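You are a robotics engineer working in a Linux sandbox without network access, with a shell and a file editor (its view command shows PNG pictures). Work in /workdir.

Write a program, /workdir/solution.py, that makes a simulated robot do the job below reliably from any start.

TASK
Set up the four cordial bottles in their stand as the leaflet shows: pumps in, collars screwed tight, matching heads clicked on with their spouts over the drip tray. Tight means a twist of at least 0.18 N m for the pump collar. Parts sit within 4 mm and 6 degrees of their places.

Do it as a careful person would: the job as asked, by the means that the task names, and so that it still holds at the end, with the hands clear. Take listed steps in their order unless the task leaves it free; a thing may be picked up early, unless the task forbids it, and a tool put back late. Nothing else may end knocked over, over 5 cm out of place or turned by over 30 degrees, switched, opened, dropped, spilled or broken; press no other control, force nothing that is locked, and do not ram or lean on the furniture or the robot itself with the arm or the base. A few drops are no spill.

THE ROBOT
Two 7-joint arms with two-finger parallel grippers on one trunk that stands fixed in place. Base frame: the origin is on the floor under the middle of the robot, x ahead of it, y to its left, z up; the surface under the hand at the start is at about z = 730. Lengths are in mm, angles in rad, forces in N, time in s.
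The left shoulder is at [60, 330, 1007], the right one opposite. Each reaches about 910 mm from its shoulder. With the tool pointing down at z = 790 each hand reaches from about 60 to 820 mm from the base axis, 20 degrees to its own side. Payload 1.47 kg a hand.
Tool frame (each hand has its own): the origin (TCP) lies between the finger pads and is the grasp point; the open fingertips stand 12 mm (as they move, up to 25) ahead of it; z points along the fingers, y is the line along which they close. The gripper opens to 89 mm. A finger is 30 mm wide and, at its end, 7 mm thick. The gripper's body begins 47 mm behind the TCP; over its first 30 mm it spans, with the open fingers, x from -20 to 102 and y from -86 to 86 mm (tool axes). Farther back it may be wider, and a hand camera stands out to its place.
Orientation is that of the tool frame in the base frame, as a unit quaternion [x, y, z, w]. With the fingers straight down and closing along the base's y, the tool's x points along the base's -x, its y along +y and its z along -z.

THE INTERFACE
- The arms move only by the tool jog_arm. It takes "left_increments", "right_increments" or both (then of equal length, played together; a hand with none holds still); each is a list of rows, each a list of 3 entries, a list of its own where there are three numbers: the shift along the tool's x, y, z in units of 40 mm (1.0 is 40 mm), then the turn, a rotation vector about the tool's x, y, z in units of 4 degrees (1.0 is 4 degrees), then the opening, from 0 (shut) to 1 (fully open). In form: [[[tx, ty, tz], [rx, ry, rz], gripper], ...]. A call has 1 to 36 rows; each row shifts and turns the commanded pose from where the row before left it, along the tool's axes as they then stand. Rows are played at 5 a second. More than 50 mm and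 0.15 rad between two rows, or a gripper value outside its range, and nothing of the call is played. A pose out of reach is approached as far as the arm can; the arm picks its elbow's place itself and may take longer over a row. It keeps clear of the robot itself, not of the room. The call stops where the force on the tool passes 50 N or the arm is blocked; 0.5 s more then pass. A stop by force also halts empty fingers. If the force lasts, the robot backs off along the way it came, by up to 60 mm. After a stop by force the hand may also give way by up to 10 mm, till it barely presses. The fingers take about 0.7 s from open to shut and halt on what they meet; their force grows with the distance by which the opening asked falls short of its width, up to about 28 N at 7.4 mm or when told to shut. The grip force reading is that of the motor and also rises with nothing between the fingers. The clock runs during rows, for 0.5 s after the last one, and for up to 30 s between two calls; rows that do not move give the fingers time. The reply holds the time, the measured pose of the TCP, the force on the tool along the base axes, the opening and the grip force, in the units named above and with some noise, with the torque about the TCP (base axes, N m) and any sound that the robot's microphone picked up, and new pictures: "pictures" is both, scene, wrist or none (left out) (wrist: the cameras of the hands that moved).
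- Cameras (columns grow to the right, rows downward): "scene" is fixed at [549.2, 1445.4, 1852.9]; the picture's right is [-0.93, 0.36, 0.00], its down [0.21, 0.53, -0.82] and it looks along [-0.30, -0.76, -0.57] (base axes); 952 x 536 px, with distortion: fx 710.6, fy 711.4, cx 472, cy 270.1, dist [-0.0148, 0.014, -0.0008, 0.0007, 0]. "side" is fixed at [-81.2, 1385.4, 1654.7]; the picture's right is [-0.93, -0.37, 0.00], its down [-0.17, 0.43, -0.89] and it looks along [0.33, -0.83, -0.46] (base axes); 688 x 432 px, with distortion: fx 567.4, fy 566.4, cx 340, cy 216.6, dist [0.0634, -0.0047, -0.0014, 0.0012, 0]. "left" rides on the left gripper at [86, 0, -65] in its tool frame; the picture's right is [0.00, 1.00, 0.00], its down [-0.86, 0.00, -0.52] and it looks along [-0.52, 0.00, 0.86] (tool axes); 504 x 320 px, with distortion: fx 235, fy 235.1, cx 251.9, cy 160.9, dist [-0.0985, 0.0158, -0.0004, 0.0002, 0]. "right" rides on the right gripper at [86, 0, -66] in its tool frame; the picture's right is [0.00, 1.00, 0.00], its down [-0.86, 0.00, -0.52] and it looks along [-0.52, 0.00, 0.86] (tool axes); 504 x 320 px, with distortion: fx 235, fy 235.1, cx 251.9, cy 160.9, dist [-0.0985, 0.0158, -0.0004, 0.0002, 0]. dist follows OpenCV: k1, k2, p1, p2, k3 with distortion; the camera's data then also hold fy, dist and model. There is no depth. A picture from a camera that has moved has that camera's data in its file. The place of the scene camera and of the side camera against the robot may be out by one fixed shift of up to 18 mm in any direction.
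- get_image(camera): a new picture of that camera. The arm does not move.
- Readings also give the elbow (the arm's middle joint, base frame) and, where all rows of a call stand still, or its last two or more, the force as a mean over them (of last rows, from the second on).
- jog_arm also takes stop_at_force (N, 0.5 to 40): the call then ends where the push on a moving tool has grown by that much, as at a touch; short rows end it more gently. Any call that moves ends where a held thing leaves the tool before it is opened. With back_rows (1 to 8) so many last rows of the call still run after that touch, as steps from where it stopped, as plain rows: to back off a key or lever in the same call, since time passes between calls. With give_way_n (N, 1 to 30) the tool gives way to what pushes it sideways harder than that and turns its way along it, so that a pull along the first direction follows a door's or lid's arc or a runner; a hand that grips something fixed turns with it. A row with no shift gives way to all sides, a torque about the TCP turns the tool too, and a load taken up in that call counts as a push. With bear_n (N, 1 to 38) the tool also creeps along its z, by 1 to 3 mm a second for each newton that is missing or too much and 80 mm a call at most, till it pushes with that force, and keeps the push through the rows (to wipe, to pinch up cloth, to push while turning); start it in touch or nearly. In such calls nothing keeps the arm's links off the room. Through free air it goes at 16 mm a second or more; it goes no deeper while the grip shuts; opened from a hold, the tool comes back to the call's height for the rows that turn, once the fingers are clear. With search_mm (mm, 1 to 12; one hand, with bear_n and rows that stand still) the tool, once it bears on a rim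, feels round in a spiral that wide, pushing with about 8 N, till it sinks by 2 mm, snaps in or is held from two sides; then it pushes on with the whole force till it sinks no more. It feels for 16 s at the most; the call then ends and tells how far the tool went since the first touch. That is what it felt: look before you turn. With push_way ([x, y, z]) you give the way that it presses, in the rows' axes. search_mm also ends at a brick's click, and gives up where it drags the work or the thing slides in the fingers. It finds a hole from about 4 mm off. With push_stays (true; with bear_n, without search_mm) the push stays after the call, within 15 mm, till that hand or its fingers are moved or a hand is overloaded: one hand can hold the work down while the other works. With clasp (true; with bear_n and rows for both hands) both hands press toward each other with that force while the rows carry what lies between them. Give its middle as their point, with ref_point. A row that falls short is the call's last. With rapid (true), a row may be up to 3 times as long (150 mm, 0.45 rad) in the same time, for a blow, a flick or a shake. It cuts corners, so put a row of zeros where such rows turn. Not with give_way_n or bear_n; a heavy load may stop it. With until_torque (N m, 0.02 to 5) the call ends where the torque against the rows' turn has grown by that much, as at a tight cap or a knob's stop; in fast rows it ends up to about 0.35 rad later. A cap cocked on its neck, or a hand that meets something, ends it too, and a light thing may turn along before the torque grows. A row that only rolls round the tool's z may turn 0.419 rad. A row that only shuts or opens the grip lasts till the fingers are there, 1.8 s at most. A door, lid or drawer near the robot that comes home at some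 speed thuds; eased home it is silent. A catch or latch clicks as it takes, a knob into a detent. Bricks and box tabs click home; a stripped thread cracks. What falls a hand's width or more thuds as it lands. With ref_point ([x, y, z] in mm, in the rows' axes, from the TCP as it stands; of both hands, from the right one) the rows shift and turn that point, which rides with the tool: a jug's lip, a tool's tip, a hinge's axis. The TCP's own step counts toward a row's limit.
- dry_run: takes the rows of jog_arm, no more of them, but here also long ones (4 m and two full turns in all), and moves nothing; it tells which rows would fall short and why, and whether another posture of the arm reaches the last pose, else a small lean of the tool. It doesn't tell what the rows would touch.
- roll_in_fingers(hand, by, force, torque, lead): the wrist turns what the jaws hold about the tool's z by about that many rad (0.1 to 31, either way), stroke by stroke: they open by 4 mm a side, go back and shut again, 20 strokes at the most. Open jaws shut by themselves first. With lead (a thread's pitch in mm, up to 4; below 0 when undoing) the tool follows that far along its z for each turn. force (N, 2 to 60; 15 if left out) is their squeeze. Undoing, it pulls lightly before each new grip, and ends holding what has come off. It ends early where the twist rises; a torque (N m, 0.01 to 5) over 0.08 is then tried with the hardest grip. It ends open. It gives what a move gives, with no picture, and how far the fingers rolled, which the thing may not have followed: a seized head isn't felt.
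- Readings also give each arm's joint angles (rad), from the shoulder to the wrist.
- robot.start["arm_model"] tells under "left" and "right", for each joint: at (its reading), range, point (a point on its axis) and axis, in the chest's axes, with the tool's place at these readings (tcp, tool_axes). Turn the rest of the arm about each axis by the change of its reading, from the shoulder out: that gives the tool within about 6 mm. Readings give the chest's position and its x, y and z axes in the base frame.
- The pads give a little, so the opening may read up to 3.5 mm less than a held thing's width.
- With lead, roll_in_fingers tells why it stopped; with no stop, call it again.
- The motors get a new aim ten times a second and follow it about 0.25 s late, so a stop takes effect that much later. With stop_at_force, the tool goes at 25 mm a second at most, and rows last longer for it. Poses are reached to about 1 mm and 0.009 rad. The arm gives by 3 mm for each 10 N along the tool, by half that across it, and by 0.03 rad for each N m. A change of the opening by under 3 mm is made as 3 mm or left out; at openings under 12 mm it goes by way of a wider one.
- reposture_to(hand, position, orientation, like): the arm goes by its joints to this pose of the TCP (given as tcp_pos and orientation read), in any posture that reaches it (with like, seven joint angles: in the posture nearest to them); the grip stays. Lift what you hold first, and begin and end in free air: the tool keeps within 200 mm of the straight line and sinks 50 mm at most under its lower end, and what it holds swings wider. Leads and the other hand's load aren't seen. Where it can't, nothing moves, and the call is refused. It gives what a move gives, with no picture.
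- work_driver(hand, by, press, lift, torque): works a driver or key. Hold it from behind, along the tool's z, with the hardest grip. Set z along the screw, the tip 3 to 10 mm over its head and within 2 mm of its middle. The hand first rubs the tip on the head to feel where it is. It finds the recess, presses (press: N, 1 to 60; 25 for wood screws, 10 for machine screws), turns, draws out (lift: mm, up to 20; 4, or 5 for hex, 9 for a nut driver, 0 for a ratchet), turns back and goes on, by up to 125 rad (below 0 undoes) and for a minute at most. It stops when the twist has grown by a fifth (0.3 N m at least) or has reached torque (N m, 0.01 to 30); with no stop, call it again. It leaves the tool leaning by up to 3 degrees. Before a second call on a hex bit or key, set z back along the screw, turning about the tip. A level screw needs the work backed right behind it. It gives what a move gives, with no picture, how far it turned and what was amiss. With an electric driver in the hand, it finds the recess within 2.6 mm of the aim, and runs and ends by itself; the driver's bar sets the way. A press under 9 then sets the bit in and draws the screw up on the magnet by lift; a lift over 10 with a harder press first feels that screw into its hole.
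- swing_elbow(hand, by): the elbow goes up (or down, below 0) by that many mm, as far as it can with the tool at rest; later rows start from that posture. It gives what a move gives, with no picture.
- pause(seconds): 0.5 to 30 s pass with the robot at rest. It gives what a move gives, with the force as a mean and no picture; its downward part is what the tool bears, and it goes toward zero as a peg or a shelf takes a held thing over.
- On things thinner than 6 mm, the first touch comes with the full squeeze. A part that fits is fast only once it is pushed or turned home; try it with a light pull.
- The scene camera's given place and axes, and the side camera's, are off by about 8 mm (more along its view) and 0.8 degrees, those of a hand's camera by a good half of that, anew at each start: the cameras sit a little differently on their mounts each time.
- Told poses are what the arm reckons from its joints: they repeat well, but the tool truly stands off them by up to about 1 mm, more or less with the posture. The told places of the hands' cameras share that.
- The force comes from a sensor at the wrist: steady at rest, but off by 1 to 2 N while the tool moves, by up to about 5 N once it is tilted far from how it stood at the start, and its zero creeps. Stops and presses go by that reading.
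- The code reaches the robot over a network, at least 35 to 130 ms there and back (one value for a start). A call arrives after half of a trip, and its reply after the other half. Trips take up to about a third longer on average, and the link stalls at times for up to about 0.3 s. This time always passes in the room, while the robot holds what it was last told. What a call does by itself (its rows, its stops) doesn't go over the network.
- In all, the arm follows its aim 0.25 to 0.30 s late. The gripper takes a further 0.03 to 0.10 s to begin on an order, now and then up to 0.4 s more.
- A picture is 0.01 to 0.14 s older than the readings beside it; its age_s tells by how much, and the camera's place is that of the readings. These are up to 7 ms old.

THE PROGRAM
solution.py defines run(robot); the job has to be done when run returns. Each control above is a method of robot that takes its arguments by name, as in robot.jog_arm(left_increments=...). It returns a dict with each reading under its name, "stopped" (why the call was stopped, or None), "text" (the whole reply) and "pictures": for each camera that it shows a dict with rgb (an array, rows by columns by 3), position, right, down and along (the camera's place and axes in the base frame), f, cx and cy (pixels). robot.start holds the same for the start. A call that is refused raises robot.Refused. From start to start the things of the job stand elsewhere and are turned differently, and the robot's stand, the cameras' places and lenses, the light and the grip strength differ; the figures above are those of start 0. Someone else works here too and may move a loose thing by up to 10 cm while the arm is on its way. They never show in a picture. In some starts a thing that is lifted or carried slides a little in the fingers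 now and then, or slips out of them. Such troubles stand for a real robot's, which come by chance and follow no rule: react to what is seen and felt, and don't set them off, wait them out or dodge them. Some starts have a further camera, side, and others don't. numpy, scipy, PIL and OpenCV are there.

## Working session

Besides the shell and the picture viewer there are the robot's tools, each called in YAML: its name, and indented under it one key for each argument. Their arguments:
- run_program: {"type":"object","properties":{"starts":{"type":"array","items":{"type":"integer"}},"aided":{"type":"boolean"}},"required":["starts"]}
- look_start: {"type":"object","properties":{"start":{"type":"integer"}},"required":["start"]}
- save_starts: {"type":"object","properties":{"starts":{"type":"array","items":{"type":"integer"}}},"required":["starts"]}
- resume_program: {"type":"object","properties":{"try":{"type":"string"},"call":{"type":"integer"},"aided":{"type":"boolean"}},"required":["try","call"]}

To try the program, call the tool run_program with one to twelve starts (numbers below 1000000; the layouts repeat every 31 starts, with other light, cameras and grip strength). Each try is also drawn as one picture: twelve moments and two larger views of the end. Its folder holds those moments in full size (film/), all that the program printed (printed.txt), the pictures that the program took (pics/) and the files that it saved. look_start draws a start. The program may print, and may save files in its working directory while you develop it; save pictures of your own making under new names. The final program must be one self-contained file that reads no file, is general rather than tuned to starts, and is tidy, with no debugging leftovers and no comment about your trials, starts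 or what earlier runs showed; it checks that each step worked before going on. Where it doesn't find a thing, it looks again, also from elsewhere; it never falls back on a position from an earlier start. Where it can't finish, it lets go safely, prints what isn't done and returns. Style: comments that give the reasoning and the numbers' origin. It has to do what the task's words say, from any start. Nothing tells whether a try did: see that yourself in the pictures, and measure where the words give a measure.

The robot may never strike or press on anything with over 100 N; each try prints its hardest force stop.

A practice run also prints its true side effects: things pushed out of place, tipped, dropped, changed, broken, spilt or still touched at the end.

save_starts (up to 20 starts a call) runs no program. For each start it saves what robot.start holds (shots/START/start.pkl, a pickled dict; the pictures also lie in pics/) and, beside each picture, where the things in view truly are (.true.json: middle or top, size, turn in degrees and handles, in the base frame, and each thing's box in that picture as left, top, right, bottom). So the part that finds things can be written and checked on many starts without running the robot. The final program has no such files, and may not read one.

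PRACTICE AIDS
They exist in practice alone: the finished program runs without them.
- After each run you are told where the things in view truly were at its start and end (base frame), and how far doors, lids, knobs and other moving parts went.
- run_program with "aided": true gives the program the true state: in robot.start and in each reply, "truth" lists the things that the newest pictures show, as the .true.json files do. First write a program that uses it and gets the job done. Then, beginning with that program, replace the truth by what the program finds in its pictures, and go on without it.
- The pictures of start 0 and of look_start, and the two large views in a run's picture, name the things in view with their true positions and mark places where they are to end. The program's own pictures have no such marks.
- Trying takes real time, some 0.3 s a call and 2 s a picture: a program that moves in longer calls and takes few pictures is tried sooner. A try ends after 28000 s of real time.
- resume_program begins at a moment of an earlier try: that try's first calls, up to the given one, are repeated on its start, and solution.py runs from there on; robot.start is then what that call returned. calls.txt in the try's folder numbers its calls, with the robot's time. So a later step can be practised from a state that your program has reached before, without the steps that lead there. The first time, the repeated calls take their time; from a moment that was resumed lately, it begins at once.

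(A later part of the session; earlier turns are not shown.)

```bash
cd /workdir && cat src/p1_shapes.py src/p2_vision.py
```

```text
"""Set up four cordial bottles in their stand: bottles, pumps, collars, heads.

Every thing has a measured model made of convex solids. The same models are
fitted to the edges in the hand cameras' pictures and are used to keep the hands
clear of their surroundings. Lengths are in mm; poses are 4 x 4 matrices.
"""
import collections
import functools
import heapq
import itertools

import cv2
import numpy as np
from scipy.spatial import ConvexHull
from scipy.spatial.transform import Rotation

TABLE = 730.0               # given
MAT = TABLE + 6.0           # top of the two grey mats that the parts come on
UP = np.array([0.0, 0.0, 1.0])


# ---------------------------------------------------------------- poses

def shift(x=0.0, y=0.0, z=0.0):
    pose = np.eye(4)
    pose[:3, 3] = x, y, z
    return pose


def turn(axis, degrees):
    pose = np.eye(4)
    pose[:3, :3] = Rotation.from_euler(axis, degrees, degrees=True).as_matrix()
    return pose


def from_step(step):
    """The pose for six numbers: a shift and a rotation vector."""
    pose = shift(*step[:3])
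    pose[:3, :3] = cv2.Rodrigues(np.asarray(step[3:], float))[0]
    return pose


def to_step(pose):
    return np.r_[pose[:3, 3], Rotation.from_matrix(pose[:3, :3]).as_rotvec()]


def inv(pose):
    return np.linalg.inv(pose)


def apply(pose, points):
    """Points carried by one pose, or by each of a stack of poses."""
    return points @ np.swapaxes(pose[..., :3, :3], -1, -2) + pose[..., None, :3, 3]


def norm(vectors):
    return np.linalg.norm(vectors, axis=-1)


def yaw_of(pose):
    return np.degrees(np.arctan2(pose[1, 0], pose[0, 0]))


def tilt_of(pose):
    return np.degrees(np.arccos(np.clip(pose[2, 2], -1, 1)))


def raised(pose, height, way=UP):
    return shift(*(height * way)) @ pose


def wrap(degrees, period=360.0):
    return (degrees + period / 2) % period - period / 2


DOWN = turn("y", 180)       # fingers down, the camera on the robot's side


# ---------------------------------------------------------------- shapes

class Solid:
    """A convex piece: its corner points and the planes that bound it."""

    def __init__(self, *points):
        self.points = np.vstack(points).astype(float)
        self.planes = np.unique(ConvexHull(self.points).equations.round(3), axis=0)


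def ring(radius, z, half=0.0):
    """A circle, or a square of that half width whose corners have the radius."""
    angle = (np.arange(32) + 0.5) * np.pi / 16
    way = np.c_[np.cos(angle), np.sin(angle)]
    return np.c_[radius * way + max(half - radius, 0) * np.sign(way), np.full(32, z)]


def turned(*profile):
    return Solid(*(ring(radius, z) for radius, z in profile))


def box(xs, ys, zs):
    return Solid(list(itertools.product(xs, ys, zs)))


def rectangle(xs, ys, z):
    return np.array([(xs[i], ys[j], z) for i, j in ((0, 0), (1, 0), (1, 1), (0, 1))], float)


def disc(centre, axis, radius):
    across = np.linalg.svd([axis])[2][1:]
    return centre + ring(radius, 0)[::2, :2] @ across


def rod(start, end, radius):
    axis = np.subtract(end, start)
    return Solid(disc(start, axis, radius), disc(end, axis, radius))


class Shape:
    """Solids, closed lines for the sharp edges that show inside their outline, and
    finer lines that only show in the hand."""

    def __init__(self, solids, lines=(), fine=()):
        self.solids, self.lines, self.fine = solids, lines, fine
        self.points = np.vstack([solid.points for solid in solids])
        self.low, self.high = self.points.min(0), self.points.max(0)

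    def skin(self):
        """Points about 9 mm apart on the surface, the corners among them."""
        points = [self.points]
        for solid in self.solids:
            for corners in solid.points[ConvexHull(solid.points).simplices]:
                n = int(norm(corners - np.roll(corners, 1, 0)).max() / 5) + 1
                shares = [(i, j, n - i - j) for i in range(n + 1) for j in range(n + 1 - i)]
                points.append(np.array(shares) @ corners / n)
        points = np.vstack(points)
        return np.vstack([points[np.unique(np.round(points / 9), axis=0, return_index=True)[1]],
                          self.points[np.unique(np.round(self.points / 4), axis=0, return_index=True)[1]]])

    def gap(self, points):
        """How far points are outside the shape at least; below zero inside it."""
        return np.min([(s.planes[:, :3] @ points.T + s.planes[:, 3:]).max(0) for s in self.solids], 0)

    def nearness(self, eye, points, grow):
        """For rays from the eye, the distance to the point over the distance at which
        they meet the grown shape: above 1 it hides the point, at 0 it is missed."""
        rays, nearest = np.float32(points - eye).T, np.zeros(len(points))
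        for solid in self.solids:
            outside = solid.planes[:, :3] @ eye + solid.planes[:, 3] - grow + 1e-5
            cuts = np.float32(solid.planes[:, :3] / -outside[:, None]) @ rays
            enter = cuts[outside > 0].min(0, initial=np.inf)
            leave = cuts[outside < 0].max(0, initial=0)
            nearest = np.maximum(nearest, np.where(enter > leave, enter, 0))
        return nearest


# The sizes below were measured in close, calibrated pictures of each thing.
# Each has its origin under the middle of its foot and z along its axis.
POCKET_X = (-105, -35, 35, 105)     # left to right, seen from the drip tray (-y)
POCKET_Y, POCKET_FLOOR, POCKET_RIM, TRAY = 27.5, 16, 56, 21.5
STAND = Shape([box((-144.1, 144.1), (-11.9, 67), (0, POCKET_RIM)),
               box((-144.1, 144.1), (-67, 0), (0, 16))],
              [rectangle((x - 26.8, x + 26.8), (0.1, 54.9), POCKET_RIM) for x in POCKET_X]
              + [rectangle((-134, 134), (-61.3, -17.5), TRAY)])
SLOT_X = (-93, -31, 31, 93)         # where the rack holds the pumps, 8 above its foot
RACK = Shape([box((-130, 130), (-15, 15), (108, 130)),
              box((-130, -122), (-15, 15), (0, 109)), box((122, 130), (-15, 15), (0, 109))],
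             [rectangle((-130, 130), (-15, 15), 130)])
LEAFLET_LEAN = shift(z=4) @ turn("x", -32)
LEAFLET = Shape([Solid(apply(LEAFLET_LEAN, box(     # many points, as some may be behind a camera
    np.linspace(-213, 213, 9), (0, 4), np.linspace(0, 310, 8)).points))])
BOTTLE = Shape([Solid(ring(5.5, 0, 22.8), ring(8.2, 2.4, 25.5), ring(8.2, 116.4, 25.5), ring(15.8, 123.6)),
                turned((13.4, 120), (13.4, 142))], [ring(10.5, 142), ring(8, 117.7, 23.7)])
PUMP = Shape([turned((3.2, 0), (3.2, 84)), turned((3.2, 78.5), (8.3, 88.3), (8.3, 123)),    # tube, body
              turned((13.1, 121.6), (13.1, 122.6), (12.4, 123.3)),                          # flange
              turned((7.5, 123), (7.5, 140.5), (6.7, 141.3)), turned((4, 140), (4, 161.1), (3, 162.1))],
             [ring(3, 162.1), ring(7.1, 141.1), ring(7.5, 123.3), ring(12.4, 123.3)])
COLLAR = Shape([turned((17.7, 0), (17.7, 17.2), (16.8, 19))], [ring(8.2, 19), ring(14.5, 0)], [ring(16.8, 19)])
HEAD = Shape([turned((10.7, 0), (10.7, 15)), turned((12.8, 13.7), (12.8, 23.3), (11.1, 25)),
              rod((0, -10, 19.4), (0, -50.5, 18.3), 2.85),                      # the spout
              rod((0, -49.5, 18.3), (0, -55.6, 12.2), 2.85)],
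             [ring(4.5, 0)], [ring(11.1, 25), ring(12.8, 23.3)])


def resting(shape, turned_by, span):
    """A way to rest, midway between table and mat height, and the span of yaws that differ."""
    return shift(z=TABLE + 3 - apply(turned_by, shape.points)[:, 2].min()) @ turned_by, span


RESTS = {
    STAND: [(shift(z=TABLE), 360)], LEAFLET: [(shift(z=TABLE), 360)], RACK: [(shift(z=MAT), 180)],
    BOTTLE: [resting(BOTTLE, shift(), 90), resting(BOTTLE, turn("x", 90), 360)],
    PUMP: [(shift(z=MAT + 8), 1), resting(PUMP, turn("x", 85.3), 360)],     # in the rack, or lying
    COLLAR: [resting(COLLAR, turn("y", a), span) for a, span in ((0, 1), (180, 0), (90, 360))],
    HEAD: [resting(HEAD, turn("yx", a), 360) for a in ((0, 0), (180, 0), (82, 10), (-82, 10))]}


def tip_of(width):
    """The fingertips' z: they swing on 55 mm links and stand at 12 when open."""
    return np.sqrt(55.0 ** 2 - (width / 2 - 9) ** 2) - 30.04


def finger_solids(width):
    """For each finger the pad, the plate behind it, the rib on that and the inner link."""
    y, tip, solids = width / 2, tip_of(width), []
    pad = ring(3, 0)[:, :2]
    pad += np.sign(pad) * (11.6, 15.8) + (0, tip - 20.2)
    for side in (-1, 1):
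        solids += [Solid(*(np.insert(pad, 1, side * (y + depth), 1) for depth in (0.1, 3))),
                   box((-15.8, 15.8), (side * (y + 1.9), side * (y + 7.05)), (tip - 39.3, tip - 2.5)),
                   box((-8, 8), (side * (y + 3), side * (y + 13.8)), (tip - 45, tip - 11.8)),
                   link(side, 13.1, (y + 11, tip - 46), (20, -76))]
    return solids


def link(side, half, *pivots):
    return Solid(*(disc((x, side * y, z), (1, 0, 0), 6.1) for x in (-half, half) for y, z in pivots))


@functools.lru_cache(None)
def hand_shape(width):
    """The whole hand at an opening in whole mm, in the tool frame."""
    swing = np.arcsin((width / 2 - 9) / 55) + 0.48
    solids = finger_solids(width) + [
        link(side, 7, (width / 2 + 11, tip_of(width) - 46), (35, -91),
             (35 + 49 * np.sin(swing), -91 + 49 * np.cos(swing))) for side in (-1, 1)]
    body = Solid(*(rectangle((-x, x), (-y, y), z) for x, y, z in (
        (25, 35, -47), (14, 51, -47), (37, 22, -125), (22, 50, -125))), ring(41, -160))
    plug = box((-54, -30), (-16, 16), (-120, -82))
    camera = box((-12, 12), (-12, 12), (-12, 12)).points
    return Shape(solids + [body, plug, rod((30, 0, -122), (85, 0, -86), 6),
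                           Solid(apply(shift(90, 0, -83) @ turn("y", -31), camera))])


class Thing:
    def __init__(self, name, shape, colour=None, pose=None):
        self.name, self.shape, self.colour, self.pose = name, shape, colour, pose
        self.base = None        # the thing that it sits in or on, if any
        self.lay = None         # the pose that it was last picked up from

    def at(self, pose):
        return Thing(self.name, self.shape, self.colour, pose)

    def nearness(self, eye, points, grow):
        local = apply(inv(self.pose), np.vstack([eye, points]))
        return self.shape.nearness(local[0], local[1:], grow)

    @property
    def middle(self):
        return apply(self.pose, (self.shape.low + self.shape.high)[None] / 2)[0]

    @property
    def lowest(self):
        return apply(self.pose, self.shape.points)[:, 2].min()

    @property
    def radius(self):
        return norm(self.shape.high - self.shape.low) / 2


# ---------------------------------------------------------------- pictures

FOCAL, CANVAS = 235.0, np.array([568, 352])     # pinhole that holds a hand camera's picture
PINHOLE = np.array([[FOCAL, 0, CANVAS[0] / 2], [0, FOCAL, CANVAS[1] / 2], [0, 0, 1]])


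def sample(image, pixels):
    if not pixels.size:
        return np.zeros(pixels.shape[:2] + image.shape[2:])
    return cv2.remap(image, pixels.astype(np.float32), None, cv2.INTER_LINEAR)


def ramp(value, zero, one):
    return np.clip((value - zero) / (one - zero), 0, 1)


class View:
    """A hand camera's picture, rid of lens distortion, with the camera's pose."""

    def __init__(self, picture, pose, blockers, gain=1.0):
        lens = np.array([[picture["f"], 0, picture["cx"]],
                         [0, picture.get("fy", picture["f"]), picture["cy"]], [0, 0, 1]])
        source = cv2.initUndistortRectifyMap(lens, np.array(picture.get("dist", np.zeros(5))),
                                             None, PINHOLE, CANVAS, cv2.CV_32FC2)[0]
        rgb = np.float32(picture["rgb"]) / 255
        self.rgb = cv2.remap(rgb, source, None, cv2.INTER_CUBIC, borderMode=cv2.BORDER_REPLICATE)
        self.pose, self.gain = pose, gain
        self.masks = {}
        # The palm can show in the lowest rows.
        self.clear = sample(np.ones(rgb.shape[:2], np.uint8)[:-20], source)
        for thing in blockers:
            self.clear &= 1 - self.silhouette(thing)
        self.clear = cv2.erode(self.clear, np.ones((5, 5), np.uint8))

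    @property
    def eye(self):
        return self.pose[:3, 3]

    def project(self, points):
        local = (points - self.eye) @ self.pose[:3, :3]
        return FOCAL * local[..., :2] / np.maximum(local[..., 2:], 1) + CANVAS / 2

    def ahead(self, points):
        """Those of the points that lie well in front of the camera."""
        return points[(points - self.eye) @ self.pose[:3, 2] > 0.2 * norm(points - self.eye) + 12]

    def silhouette(self, thing):
        image = np.zeros(CANVAS[::-1], np.uint8)
        for solid in thing.shape.solids:
            points = self.ahead(apply(thing.pose, solid.points))
            if len(points):
                hull = cv2.convexHull(np.int32(16 * self.project(points)))
                cv2.fillConvexPoly(image, hull, 1, shift=4)
        return image

    def depth(self, things):
        """The distance from the camera to the nearest of the things, for each pixel."""
        image = np.full(CANVAS[::-1], 1e4, np.float32)
        for thing in things:
            rows, columns = np.nonzero(self.silhouette(thing))
            rays = np.c_[np.c_[columns, rows] - CANVAS / 2, np.full(len(rows), FOCAL)]
            near = thing.nearness(self.eye, apply(self.pose, rays / norm(rays)[:, None]), 1.0)
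            image[rows, columns] = np.minimum(image[rows, columns], 1 / (near + 1e-4))
        return image

    def mask(self, colour):
        """How much each pixel looks like that colour, from 0 to 1."""
        if colour not in self.masks:
            self.masks[colour] = np.float32(colour_mask(self.rgb * self.gain, colour))
        return self.masks[colour]


def colour_mask(rgb, colour):
    """The limits lie between the colours as measured with the table's wood at WOOD:
    hue 3 red, 26 the stand, 35 the table, 47 yellow, 139 green, 181 teal."""
    rgb = np.float32(np.clip(cv2.GaussianBlur(rgb, None, 0.5), 0.01, None))
    hue, saturation, value = cv2.split(cv2.cvtColor(rgb, cv2.COLOR_RGB2HSV))

    def band(centre, half, fade):
        return ramp(abs(wrap(hue - centre)), half + fade, half) * ramp(value * saturation, 0.04, 0.09)

    # Grey things differ from their background only by degree, so these masks are slopes.
    if colour == "black":
        return 1.6 * ramp(np.log(value), -0.3, -3.0) * ramp(value * saturation, 0.2, 0.07)
    if colour == "white":
        return ramp(np.log(rgb.min(2)), -1.3, -0.1) * ramp(saturation, 0.5, 0.2)
    if colour == "pale":        # white, also in shade
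        return ramp(saturation, 0.26, 0.16) * ramp(value, 0.15, 0.25)
    if colour == "edge":
        step = cv2.morphologyEx(rgb, cv2.MORPH_GRADIENT, np.ones((3, 3), np.uint8))
        return ramp(norm(step), 0.05, 0.15) * cv2.dilate(ramp(saturation, 0.25, 0.15), None)
    if colour == "yellow":      # near the wood in hue, but far purer
        pure = ramp((rgb[..., 1] - rgb[..., 2]) / value, 0.42, 0.54) * band(50, 12, 5)
< truncated lines 355-361 >
...8, 0.55, 0.36])


def white_balance(views):
    """Gains that bring the table's wood, the brighter and redder half of what the
    views show at table height, to WOOD."""
    grid = np.stack(np.meshgrid(np.arange(380, 720, 8), np.arange(-550, 600, 8), TABLE), -1)[:, :, 0]
    rgb = np.vstack([sample(v.rgb, v.project(grid))[sample(v.clear, v.project(grid)) > 0]
                     for v in views])
    rgb = rgb[rgb[:, 1] > np.percentile(rgb[:, 1], 30)]
    redness = rgb[:, 0] / (rgb[:, 2] + 0.01)
    return WOOD / np.median(rgb[redness > np.median(redness)], axis=0)


def outline(thing, view, others=()):
    """Points 2 px apart on a thing's visible edges, with their normals in the
    picture, and whether they are on its border against the background."""
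    points, normals = [np.zeros((0, 3))], [np.zeros((0, 2))]
    lines = [*thing.shape.lines, *(thing.shape.fine if norm(thing.middle - view.eye) < 200 else ())]
    for corners, solid in [(solid.points, True) for solid in thing.shape.solids] + [(line, False) for line in lines]:
        corners = view.ahead(apply(thing.pose, corners))
        if len(corners) < 4:
            continue
        pixels = view.project(corners)
        order = cv2.convexHull(np.float32(pixels), returnPoints=False)[:, 0] if solid \
            else np.arange(len(corners))
        order = np.r_[order, order[0]]
        sides = np.diff(pixels[order], axis=0)
        length = np.r_[0, np.cumsum(norm(sides) + 1e-6)]
        along = np.arange(0, length[-1], 2.0)
        points.append(np.stack([np.interp(along, length, c) for c in corners[order].T], 1))
        normals.append(sides[np.searchsorted(length, along, "right") - 1, ::-1] * (1, -1))
    points, normals = np.vstack(points), np.vstack(normals)
    normals /= norm(normals)[:, None] + 1e-9

    seen = sample(view.clear, view.project(points)[None])[0] > 0
    seen &= thing.nearness(view.eye, points, -0.15) < 1
    for other in others:
        if other is not thing and in_front(other, thing, view):
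            seen &= other.nearness(view.eye, points, 1.0) < 1.02
    points, normals = points[seen], normals[seen]
    beside = points + normals @ view.pose[:3, :2].T * 1.5 / FOCAL * norm(points - view.eye)[:, None]
    return points, normals, thing.nearness(view.eye, beside, 0) == 0


def in_front(other, thing, view):
    ray, offset = thing.middle - view.eye, other.middle - view.eye
    part = np.clip(offset @ ray / (ray @ ray), 0, 1)
    return norm(offset - part * ray) < other.radius + part * thing.radius


# ---------------------------------------------------------------- fitting

class Edges:
    """Edge strength in a picture along the normals through a thing's outline."""

    def __init__(self, thing, view, others, reach, by_colour=False):
        self.view = view
        points, normals, border = outline(thing, view, others)
        glare = thing.shape is COLLAR and norm(thing.middle - view.eye) < 260   # as bright as the mat
        pale = by_colour and thing.shape is PUMP                                # it hardly differs from grey
        by_colour = by_colour and not glare and thing.colour not in ("edge", "white")
        keep = border if by_colour else np.ones(len(points), bool)
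        self.points, self.normals, self.start = points[keep], normals[keep], view.project(points[keep])
        self.offsets = np.arange(-reach - 1, reach + 1.1, 0.5)
        if not keep.any():
            return
        taps = np.arange(-reach - 1.5, reach + 1.6, 0.5)
        pixels = self.start[:, None] + taps[:, None] * self.normals[:, None]
        tangents = self.normals[:, None, ::-1] * (0.7, -0.7)
        image = view.mask(thing.colour) if by_colour else view.rgb
        values = sum(sample(image, pixels + k * tangents) for k in (-1, 0, 1)) / 3
        fall = values[:, :-2] - values[:, 2:]
        self.strength = 0.2 * np.maximum(fall, 0) if by_colour else norm(fall)
        before, here, after = self.strength[:, :-2], self.strength[:, 1:-1], self.strength[:, 2:]
        peak = (here > before) & (here >= after)
        self.peaks = self.offsets[1:-1] + peak * 0.25 * (after - before) \
            / np.maximum(2 * here - before - after, 1e-6)
        # Grain makes steps of up to 0.02 a pixel; from 0.06 on, an edge is plain.
        self.trust = peak * here ** 2 / (here ** 2 + 0.04 ** 2)
        self.appeal = peak * here ** 0.7
        if pale:
            self.trust *= sample(view.mask("pale"), pixels[:, 2:-2] - 2 * self.normals[:, None])

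    def moved(self, motion):
        return ((self.view.project(apply(motion, self.points)) - self.start) * self.normals).sum(-1)

    def match(self, motion, spread):
        """For each point, the way to the likeliest edge, and a weight for it."""
        miss = self.peaks - self.moved(motion)[:, None]
        best = (self.appeal * np.exp(-0.5 * (miss / (1.5 * spread)) ** 2)).argmax(1)
        chosen = np.arange(len(best)), best
        return miss[chosen], self.trust[chosen] / (1 + (miss[chosen] / spread) ** 2)


def fit(sights, frame, sigma, others=(), reach=8):
    """The motion that brings things onto the edges in pictures. `sights` pairs views
    with things at their expected poses, which they may leave together by about `sigma`
    along and about the axes of `frame`. The search narrows from `reach` pixels: first to
    the border of a thing's colour, which is hard to mistake, then to the sharp edges."""
    nudges = np.array([0.05] * 3 + [5e-4] * 3)
    step, prior = np.zeros(6), np.diag(1 / np.square(np.maximum(sigma, 1e-5)))
    first = sights[0][1][0]
    if first.shape in (PUMP, COLLAR):       # their turn about their own axis can't be seen
        prior[3:, 3:] += 1e8 * np.outer(*[first.pose[:3, 2] @ frame[:3, :3]] * 2)

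    def motion(step):
        return frame @ from_step(step) @ inv(frame)

    for pixels in (r for r in (30, 20, 13, 8, 4, 2, 1.2) if r <= reach):
        start, edges = motion(step), []
        for view, things in sights:
            moved = [thing.at(start @ thing.pose) for thing in things]
            edges += [Edges(thing, view, [*others, *moved], pixels, pixels > 2) for thing in moved]
        edges = [e for e in edges if len(e.points)]
        for spread in pixels * np.array([0.8, 0.6, 0.45, 0.35]) if edges else ():
            motions = np.array([motion(step + d) for d in np.vstack([np.zeros(6), np.diag(nudges)])]) @ inv(start)
            moved = np.hstack([e.moved(motions) for e in edges])
            slope = (moved[1:] - moved[0]) / nudges[:, None]
            miss, weight = np.hstack([e.match(motions[0], spread) for e in edges])
            weight /= max(spread, 1) ** 2
            step += np.linalg.solve(slope * weight @ slope.T + prior, slope * weight @ miss - prior @ step)
    return motion(step)


def fitted(thing, views, frame, sigma, others=(), reach=8):
    return thing.at(fit([(view, [thing]) for view in views], frame, sigma, others, reach) @ thing.pose)


def matched(things, views, others, by_colour=False):
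    """The share of the outline of one or more things that lies on edges, or on their colours'
    borders. A match on one side only, as along a mat's edge, is discounted, and twenty
    points count as missed, so that a mere glimpse proves little."""
    total, count = 0.0, 20
    for thing, view in itertools.product(np.atleast_1d(things), views):
        edges = Edges(thing, view, others, 2, by_colour)
        if len(edges.points):
            weight = edges.match(np.eye(4), 1.3 if by_colour else 0.8)[1]
            total += max(weight.sum() - norm((weight - weight.mean()) @ edges.normals), 0)
            count += len(weight)
    return total / count


def agreement(things, views, others):
    """From 0 to 1, how well both edges and colours bear out that the things are there."""
    return np.sqrt(matched(things, views, others) * matched(things, views, others, True))


def spun(part, views, span=180):
    """A fit loses a head's thin spout if that is 10 degrees off. So where the colour shows
    the spout in another direction, this gives the head's pose turned that way, in a list."""
    if part.shape is not HEAD:
        return []
    yaws, votes = np.arange(-span, span, 2), 0
    poses = np.array([part.pose @ turn("z", yaw) for yaw in yaws])
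    for view, (aside, weight) in itertools.product(views, ((0, 2), (-7, -1), (7, -1))):
        pixels = view.project(apply(poses, np.linspace((aside, -26, 19), (aside, -50, 18.3), 9)))
        votes += weight * (sample(view.mask(part.colour), pixels) * sample(view.clear, pixels)).sum(1)
    return [poses[np.argmax(votes)]] if abs(yaws[np.argmax(votes)]) > 4 else []


def settle(part, views, others, reach=8):
    """Fit a part that lies about. It may be tipped from a mat's edge down to the table, which
    makes 11 degrees or more; a fit within 7 degrees of a plain rest is levelled. Pictures
    tell height poorly, so it is only used to choose between the table and a mat."""
    for pixels in (reach, 2):
        part = fitted(part, views, shift(*part.middle), (15, 15, 3, 0.15, 0.15, 0.3), others, pixels)
    upward = max((rest[2, :3] for rest, _ in RESTS[part.shape]), key=lambda up: up @ part.pose[2, :3])
    level = Rotation.align_vectors([UP], [part.pose[:3, :3] @ upward])[0].as_rotvec()
    if plain := norm(level) < np.radians(7):
        part.pose = from_step(np.r_[part.middle, level]) @ shift(*-part.middle) @ part.pose
    if part.lowest < MAT + 4:
        part.pose = raised(part.pose, (MAT if plain and part.lowest > TABLE + 3 else TABLE) - part.lowest)
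    return fitted(part, views, shift(*part.middle), (15, 15, 0, 0, 0, 0.3), others, min(reach, 4))


# ---------------------------------------------------------------- searching

CELL = 4.0
GRID = np.stack(np.meshgrid(np.arange(180, 1140, CELL), np.arange(-760, 800, CELL), indexing="ij"), -1)


@functools.lru_cache(None)
def probes(shape, number):
    """Points in a resting shape and points beside it, as seen from above."""
    rest = RESTS[shape][number][0]
    if shape is RACK:           # grey on grey: known by the edges of its bar alone
        edge = np.array([(x, y, 130) for x in range(-130, 131, 10) for y in (-15, 15)]
                        + [(x, y, 130) for x in (-130, 130) for y in range(-12, 13, 3)])
        return apply(rest, edge), apply(rest, np.vstack([edge * (1.07, 1.6, 1), edge * (0.93, 0.4, 1)]))
    if shape is LEAFLET:        # only its margin is plain white
        margin = np.array([(x, 0, -150) for x in range(-200, 201, 16)]
                          + [(x, 0, z) for x in (-207, 207) for z in range(-140, 0, 14)])
        return [apply(rest @ LEAFLET_LEAN @ shift(z=156), margin * scale) for scale in (1, 1.08)]
    # The stand's tray is not brown, and a pump's thin tube hardly shows.
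    solids = {STAND: shape.solids[:1], PUMP: shape.solids[2 - number:]}.get(shape, shape.solids)
    thing, random = Thing("", Shape(solids), pose=rest), np.random.default_rng(0)
    inner = apply(rest, np.vstack([random.dirichlet(np.full(len(s.points), 2 / len(s.points)),
                                                    48 // len(solids)) @ s.points for s in solids]))
    angle = 2.4 * np.arange(len(inner))

    def walked_out(grow):
        points = inner.copy()
        for _ in range(450):
            within = thing.nearness(1e5 * UP, points, grow) > 0
            points[within, :2] += np.c_[np.cos(angle), np.sin(angle)][within]
        return points

    return np.vstack([inner, walked_out(-1.9)]), walked_out(6)


def search(thing, riders, views, others, wanted, lift):
    """Likely poses for things of this look on the table, or `lift` above it. The pictures
    vote on a grid for the colour, and each way of resting is swept over the votes at all
    turns. Bottles that ride on the thing hide much of it, so their colours count too."""
    depths = [np.where(view.clear, view.depth(others), 0) for view in views]

    @functools.lru_cache(None)
    def votes(colour, z):
        points = np.float32(np.insert(GRID, 2, z, -1))
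        total, count = 0, 0.5   # half a vote against, so that barely seen places lose
        for view, depth in zip(views, depths):
            pixels = view.project(points)
            seen = sample(depth, pixels) > norm(points - view.eye) - 6
            total, count = total + seen * sample(view.mask(colour), pixels), count + seen
        return (np.pad(np.float32(total / count), 75),
                np.pad(np.float32((total + 0.25) / count) ** 2, 75, constant_values=1))

    def mean_vote(points, layer, colour=thing.colour):
        return sum(votes(colour, int(z * CELL))[layer][75 + i:75 + i + len(GRID), 75 + j:75 + j + GRID.shape[1]]
                   for i, j, z in np.int32(np.round(points / CELL))) / len(points)

    for number, (rest, span) in enumerate(RESTS[thing.shape]):
        inner, outer = probes(thing.shape, number)
        middle = inner[:, :2].mean(0)
        peaks = []
        for yaw in np.arange(0, span, np.degrees(2 * CELL / norm(inner[:, :2] - middle).max())):
            spin = turn("z", yaw) @ shift(*-middle, lift)
            score = mean_vote(apply(spin, inner), 0) - np.sqrt(mean_vote(apply(spin, outer), 1))
            for bottle in (rider for rider in riders if rider.shape is BOTTLE):
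                points = apply(spin @ rest @ inv(thing.pose) @ bottle.pose, ring(20, 100)[::4])
                score += mean_vote(points, 0, bottle.colour) / 2
            for _ in range(wanted + 2):
                i, j = np.unravel_index(score.argmax(), score.shape)
                peaks.append((score[i, j], shift(*GRID[i, j]) @ spin))
                cv2.circle(score, (j, i), 6, -9, -1)
        tried = []
        for _, place in sorted(peaks, key=lambda peak: -peak[0]):
            points = apply(place, inner)
            if len(tried) < wanted + 3 and all(norm(points - p).mean() > 25 for p in tried):
                tried.append(points)
                yield place @ rest


def calibrate(views, widths, mount):
    """The camera's true pose on the hand, from how it sees the fingers. It is off the
    told one by some 4 mm and 0.3 degrees along and about each axis."""
    fingers = [[Thing("fingers", Shape(finger_solids(w)), "black", np.eye(4))] for w in widths]
    return inv(fit(list(zip(views, fingers)), mount, [4] * 3 + [0.005] * 3, reach=30)) @ mount


def true_up(views, things, mount):
    """The fingers fix the camera's direction only roughly. Things of known height, seen
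    from opposite sides, correct it. The views are changed to suit."""
    tools = [view.pose @ inv(mount) for view in views]
    for view in views:
        view.pose = mount
    sights = [(view, [thing.at(inv(tool) @ thing.pose) for thing in things]) for view, tool in zip(views, tools)]
    mount = inv(fit(sights, shift(z=10), (0, 0, 0, 0.005, 0.005, 0.005), reach=4)) @ mount
    for view, tool in zip(views, tools):
        view.pose = tool @ mount
    return mount
```

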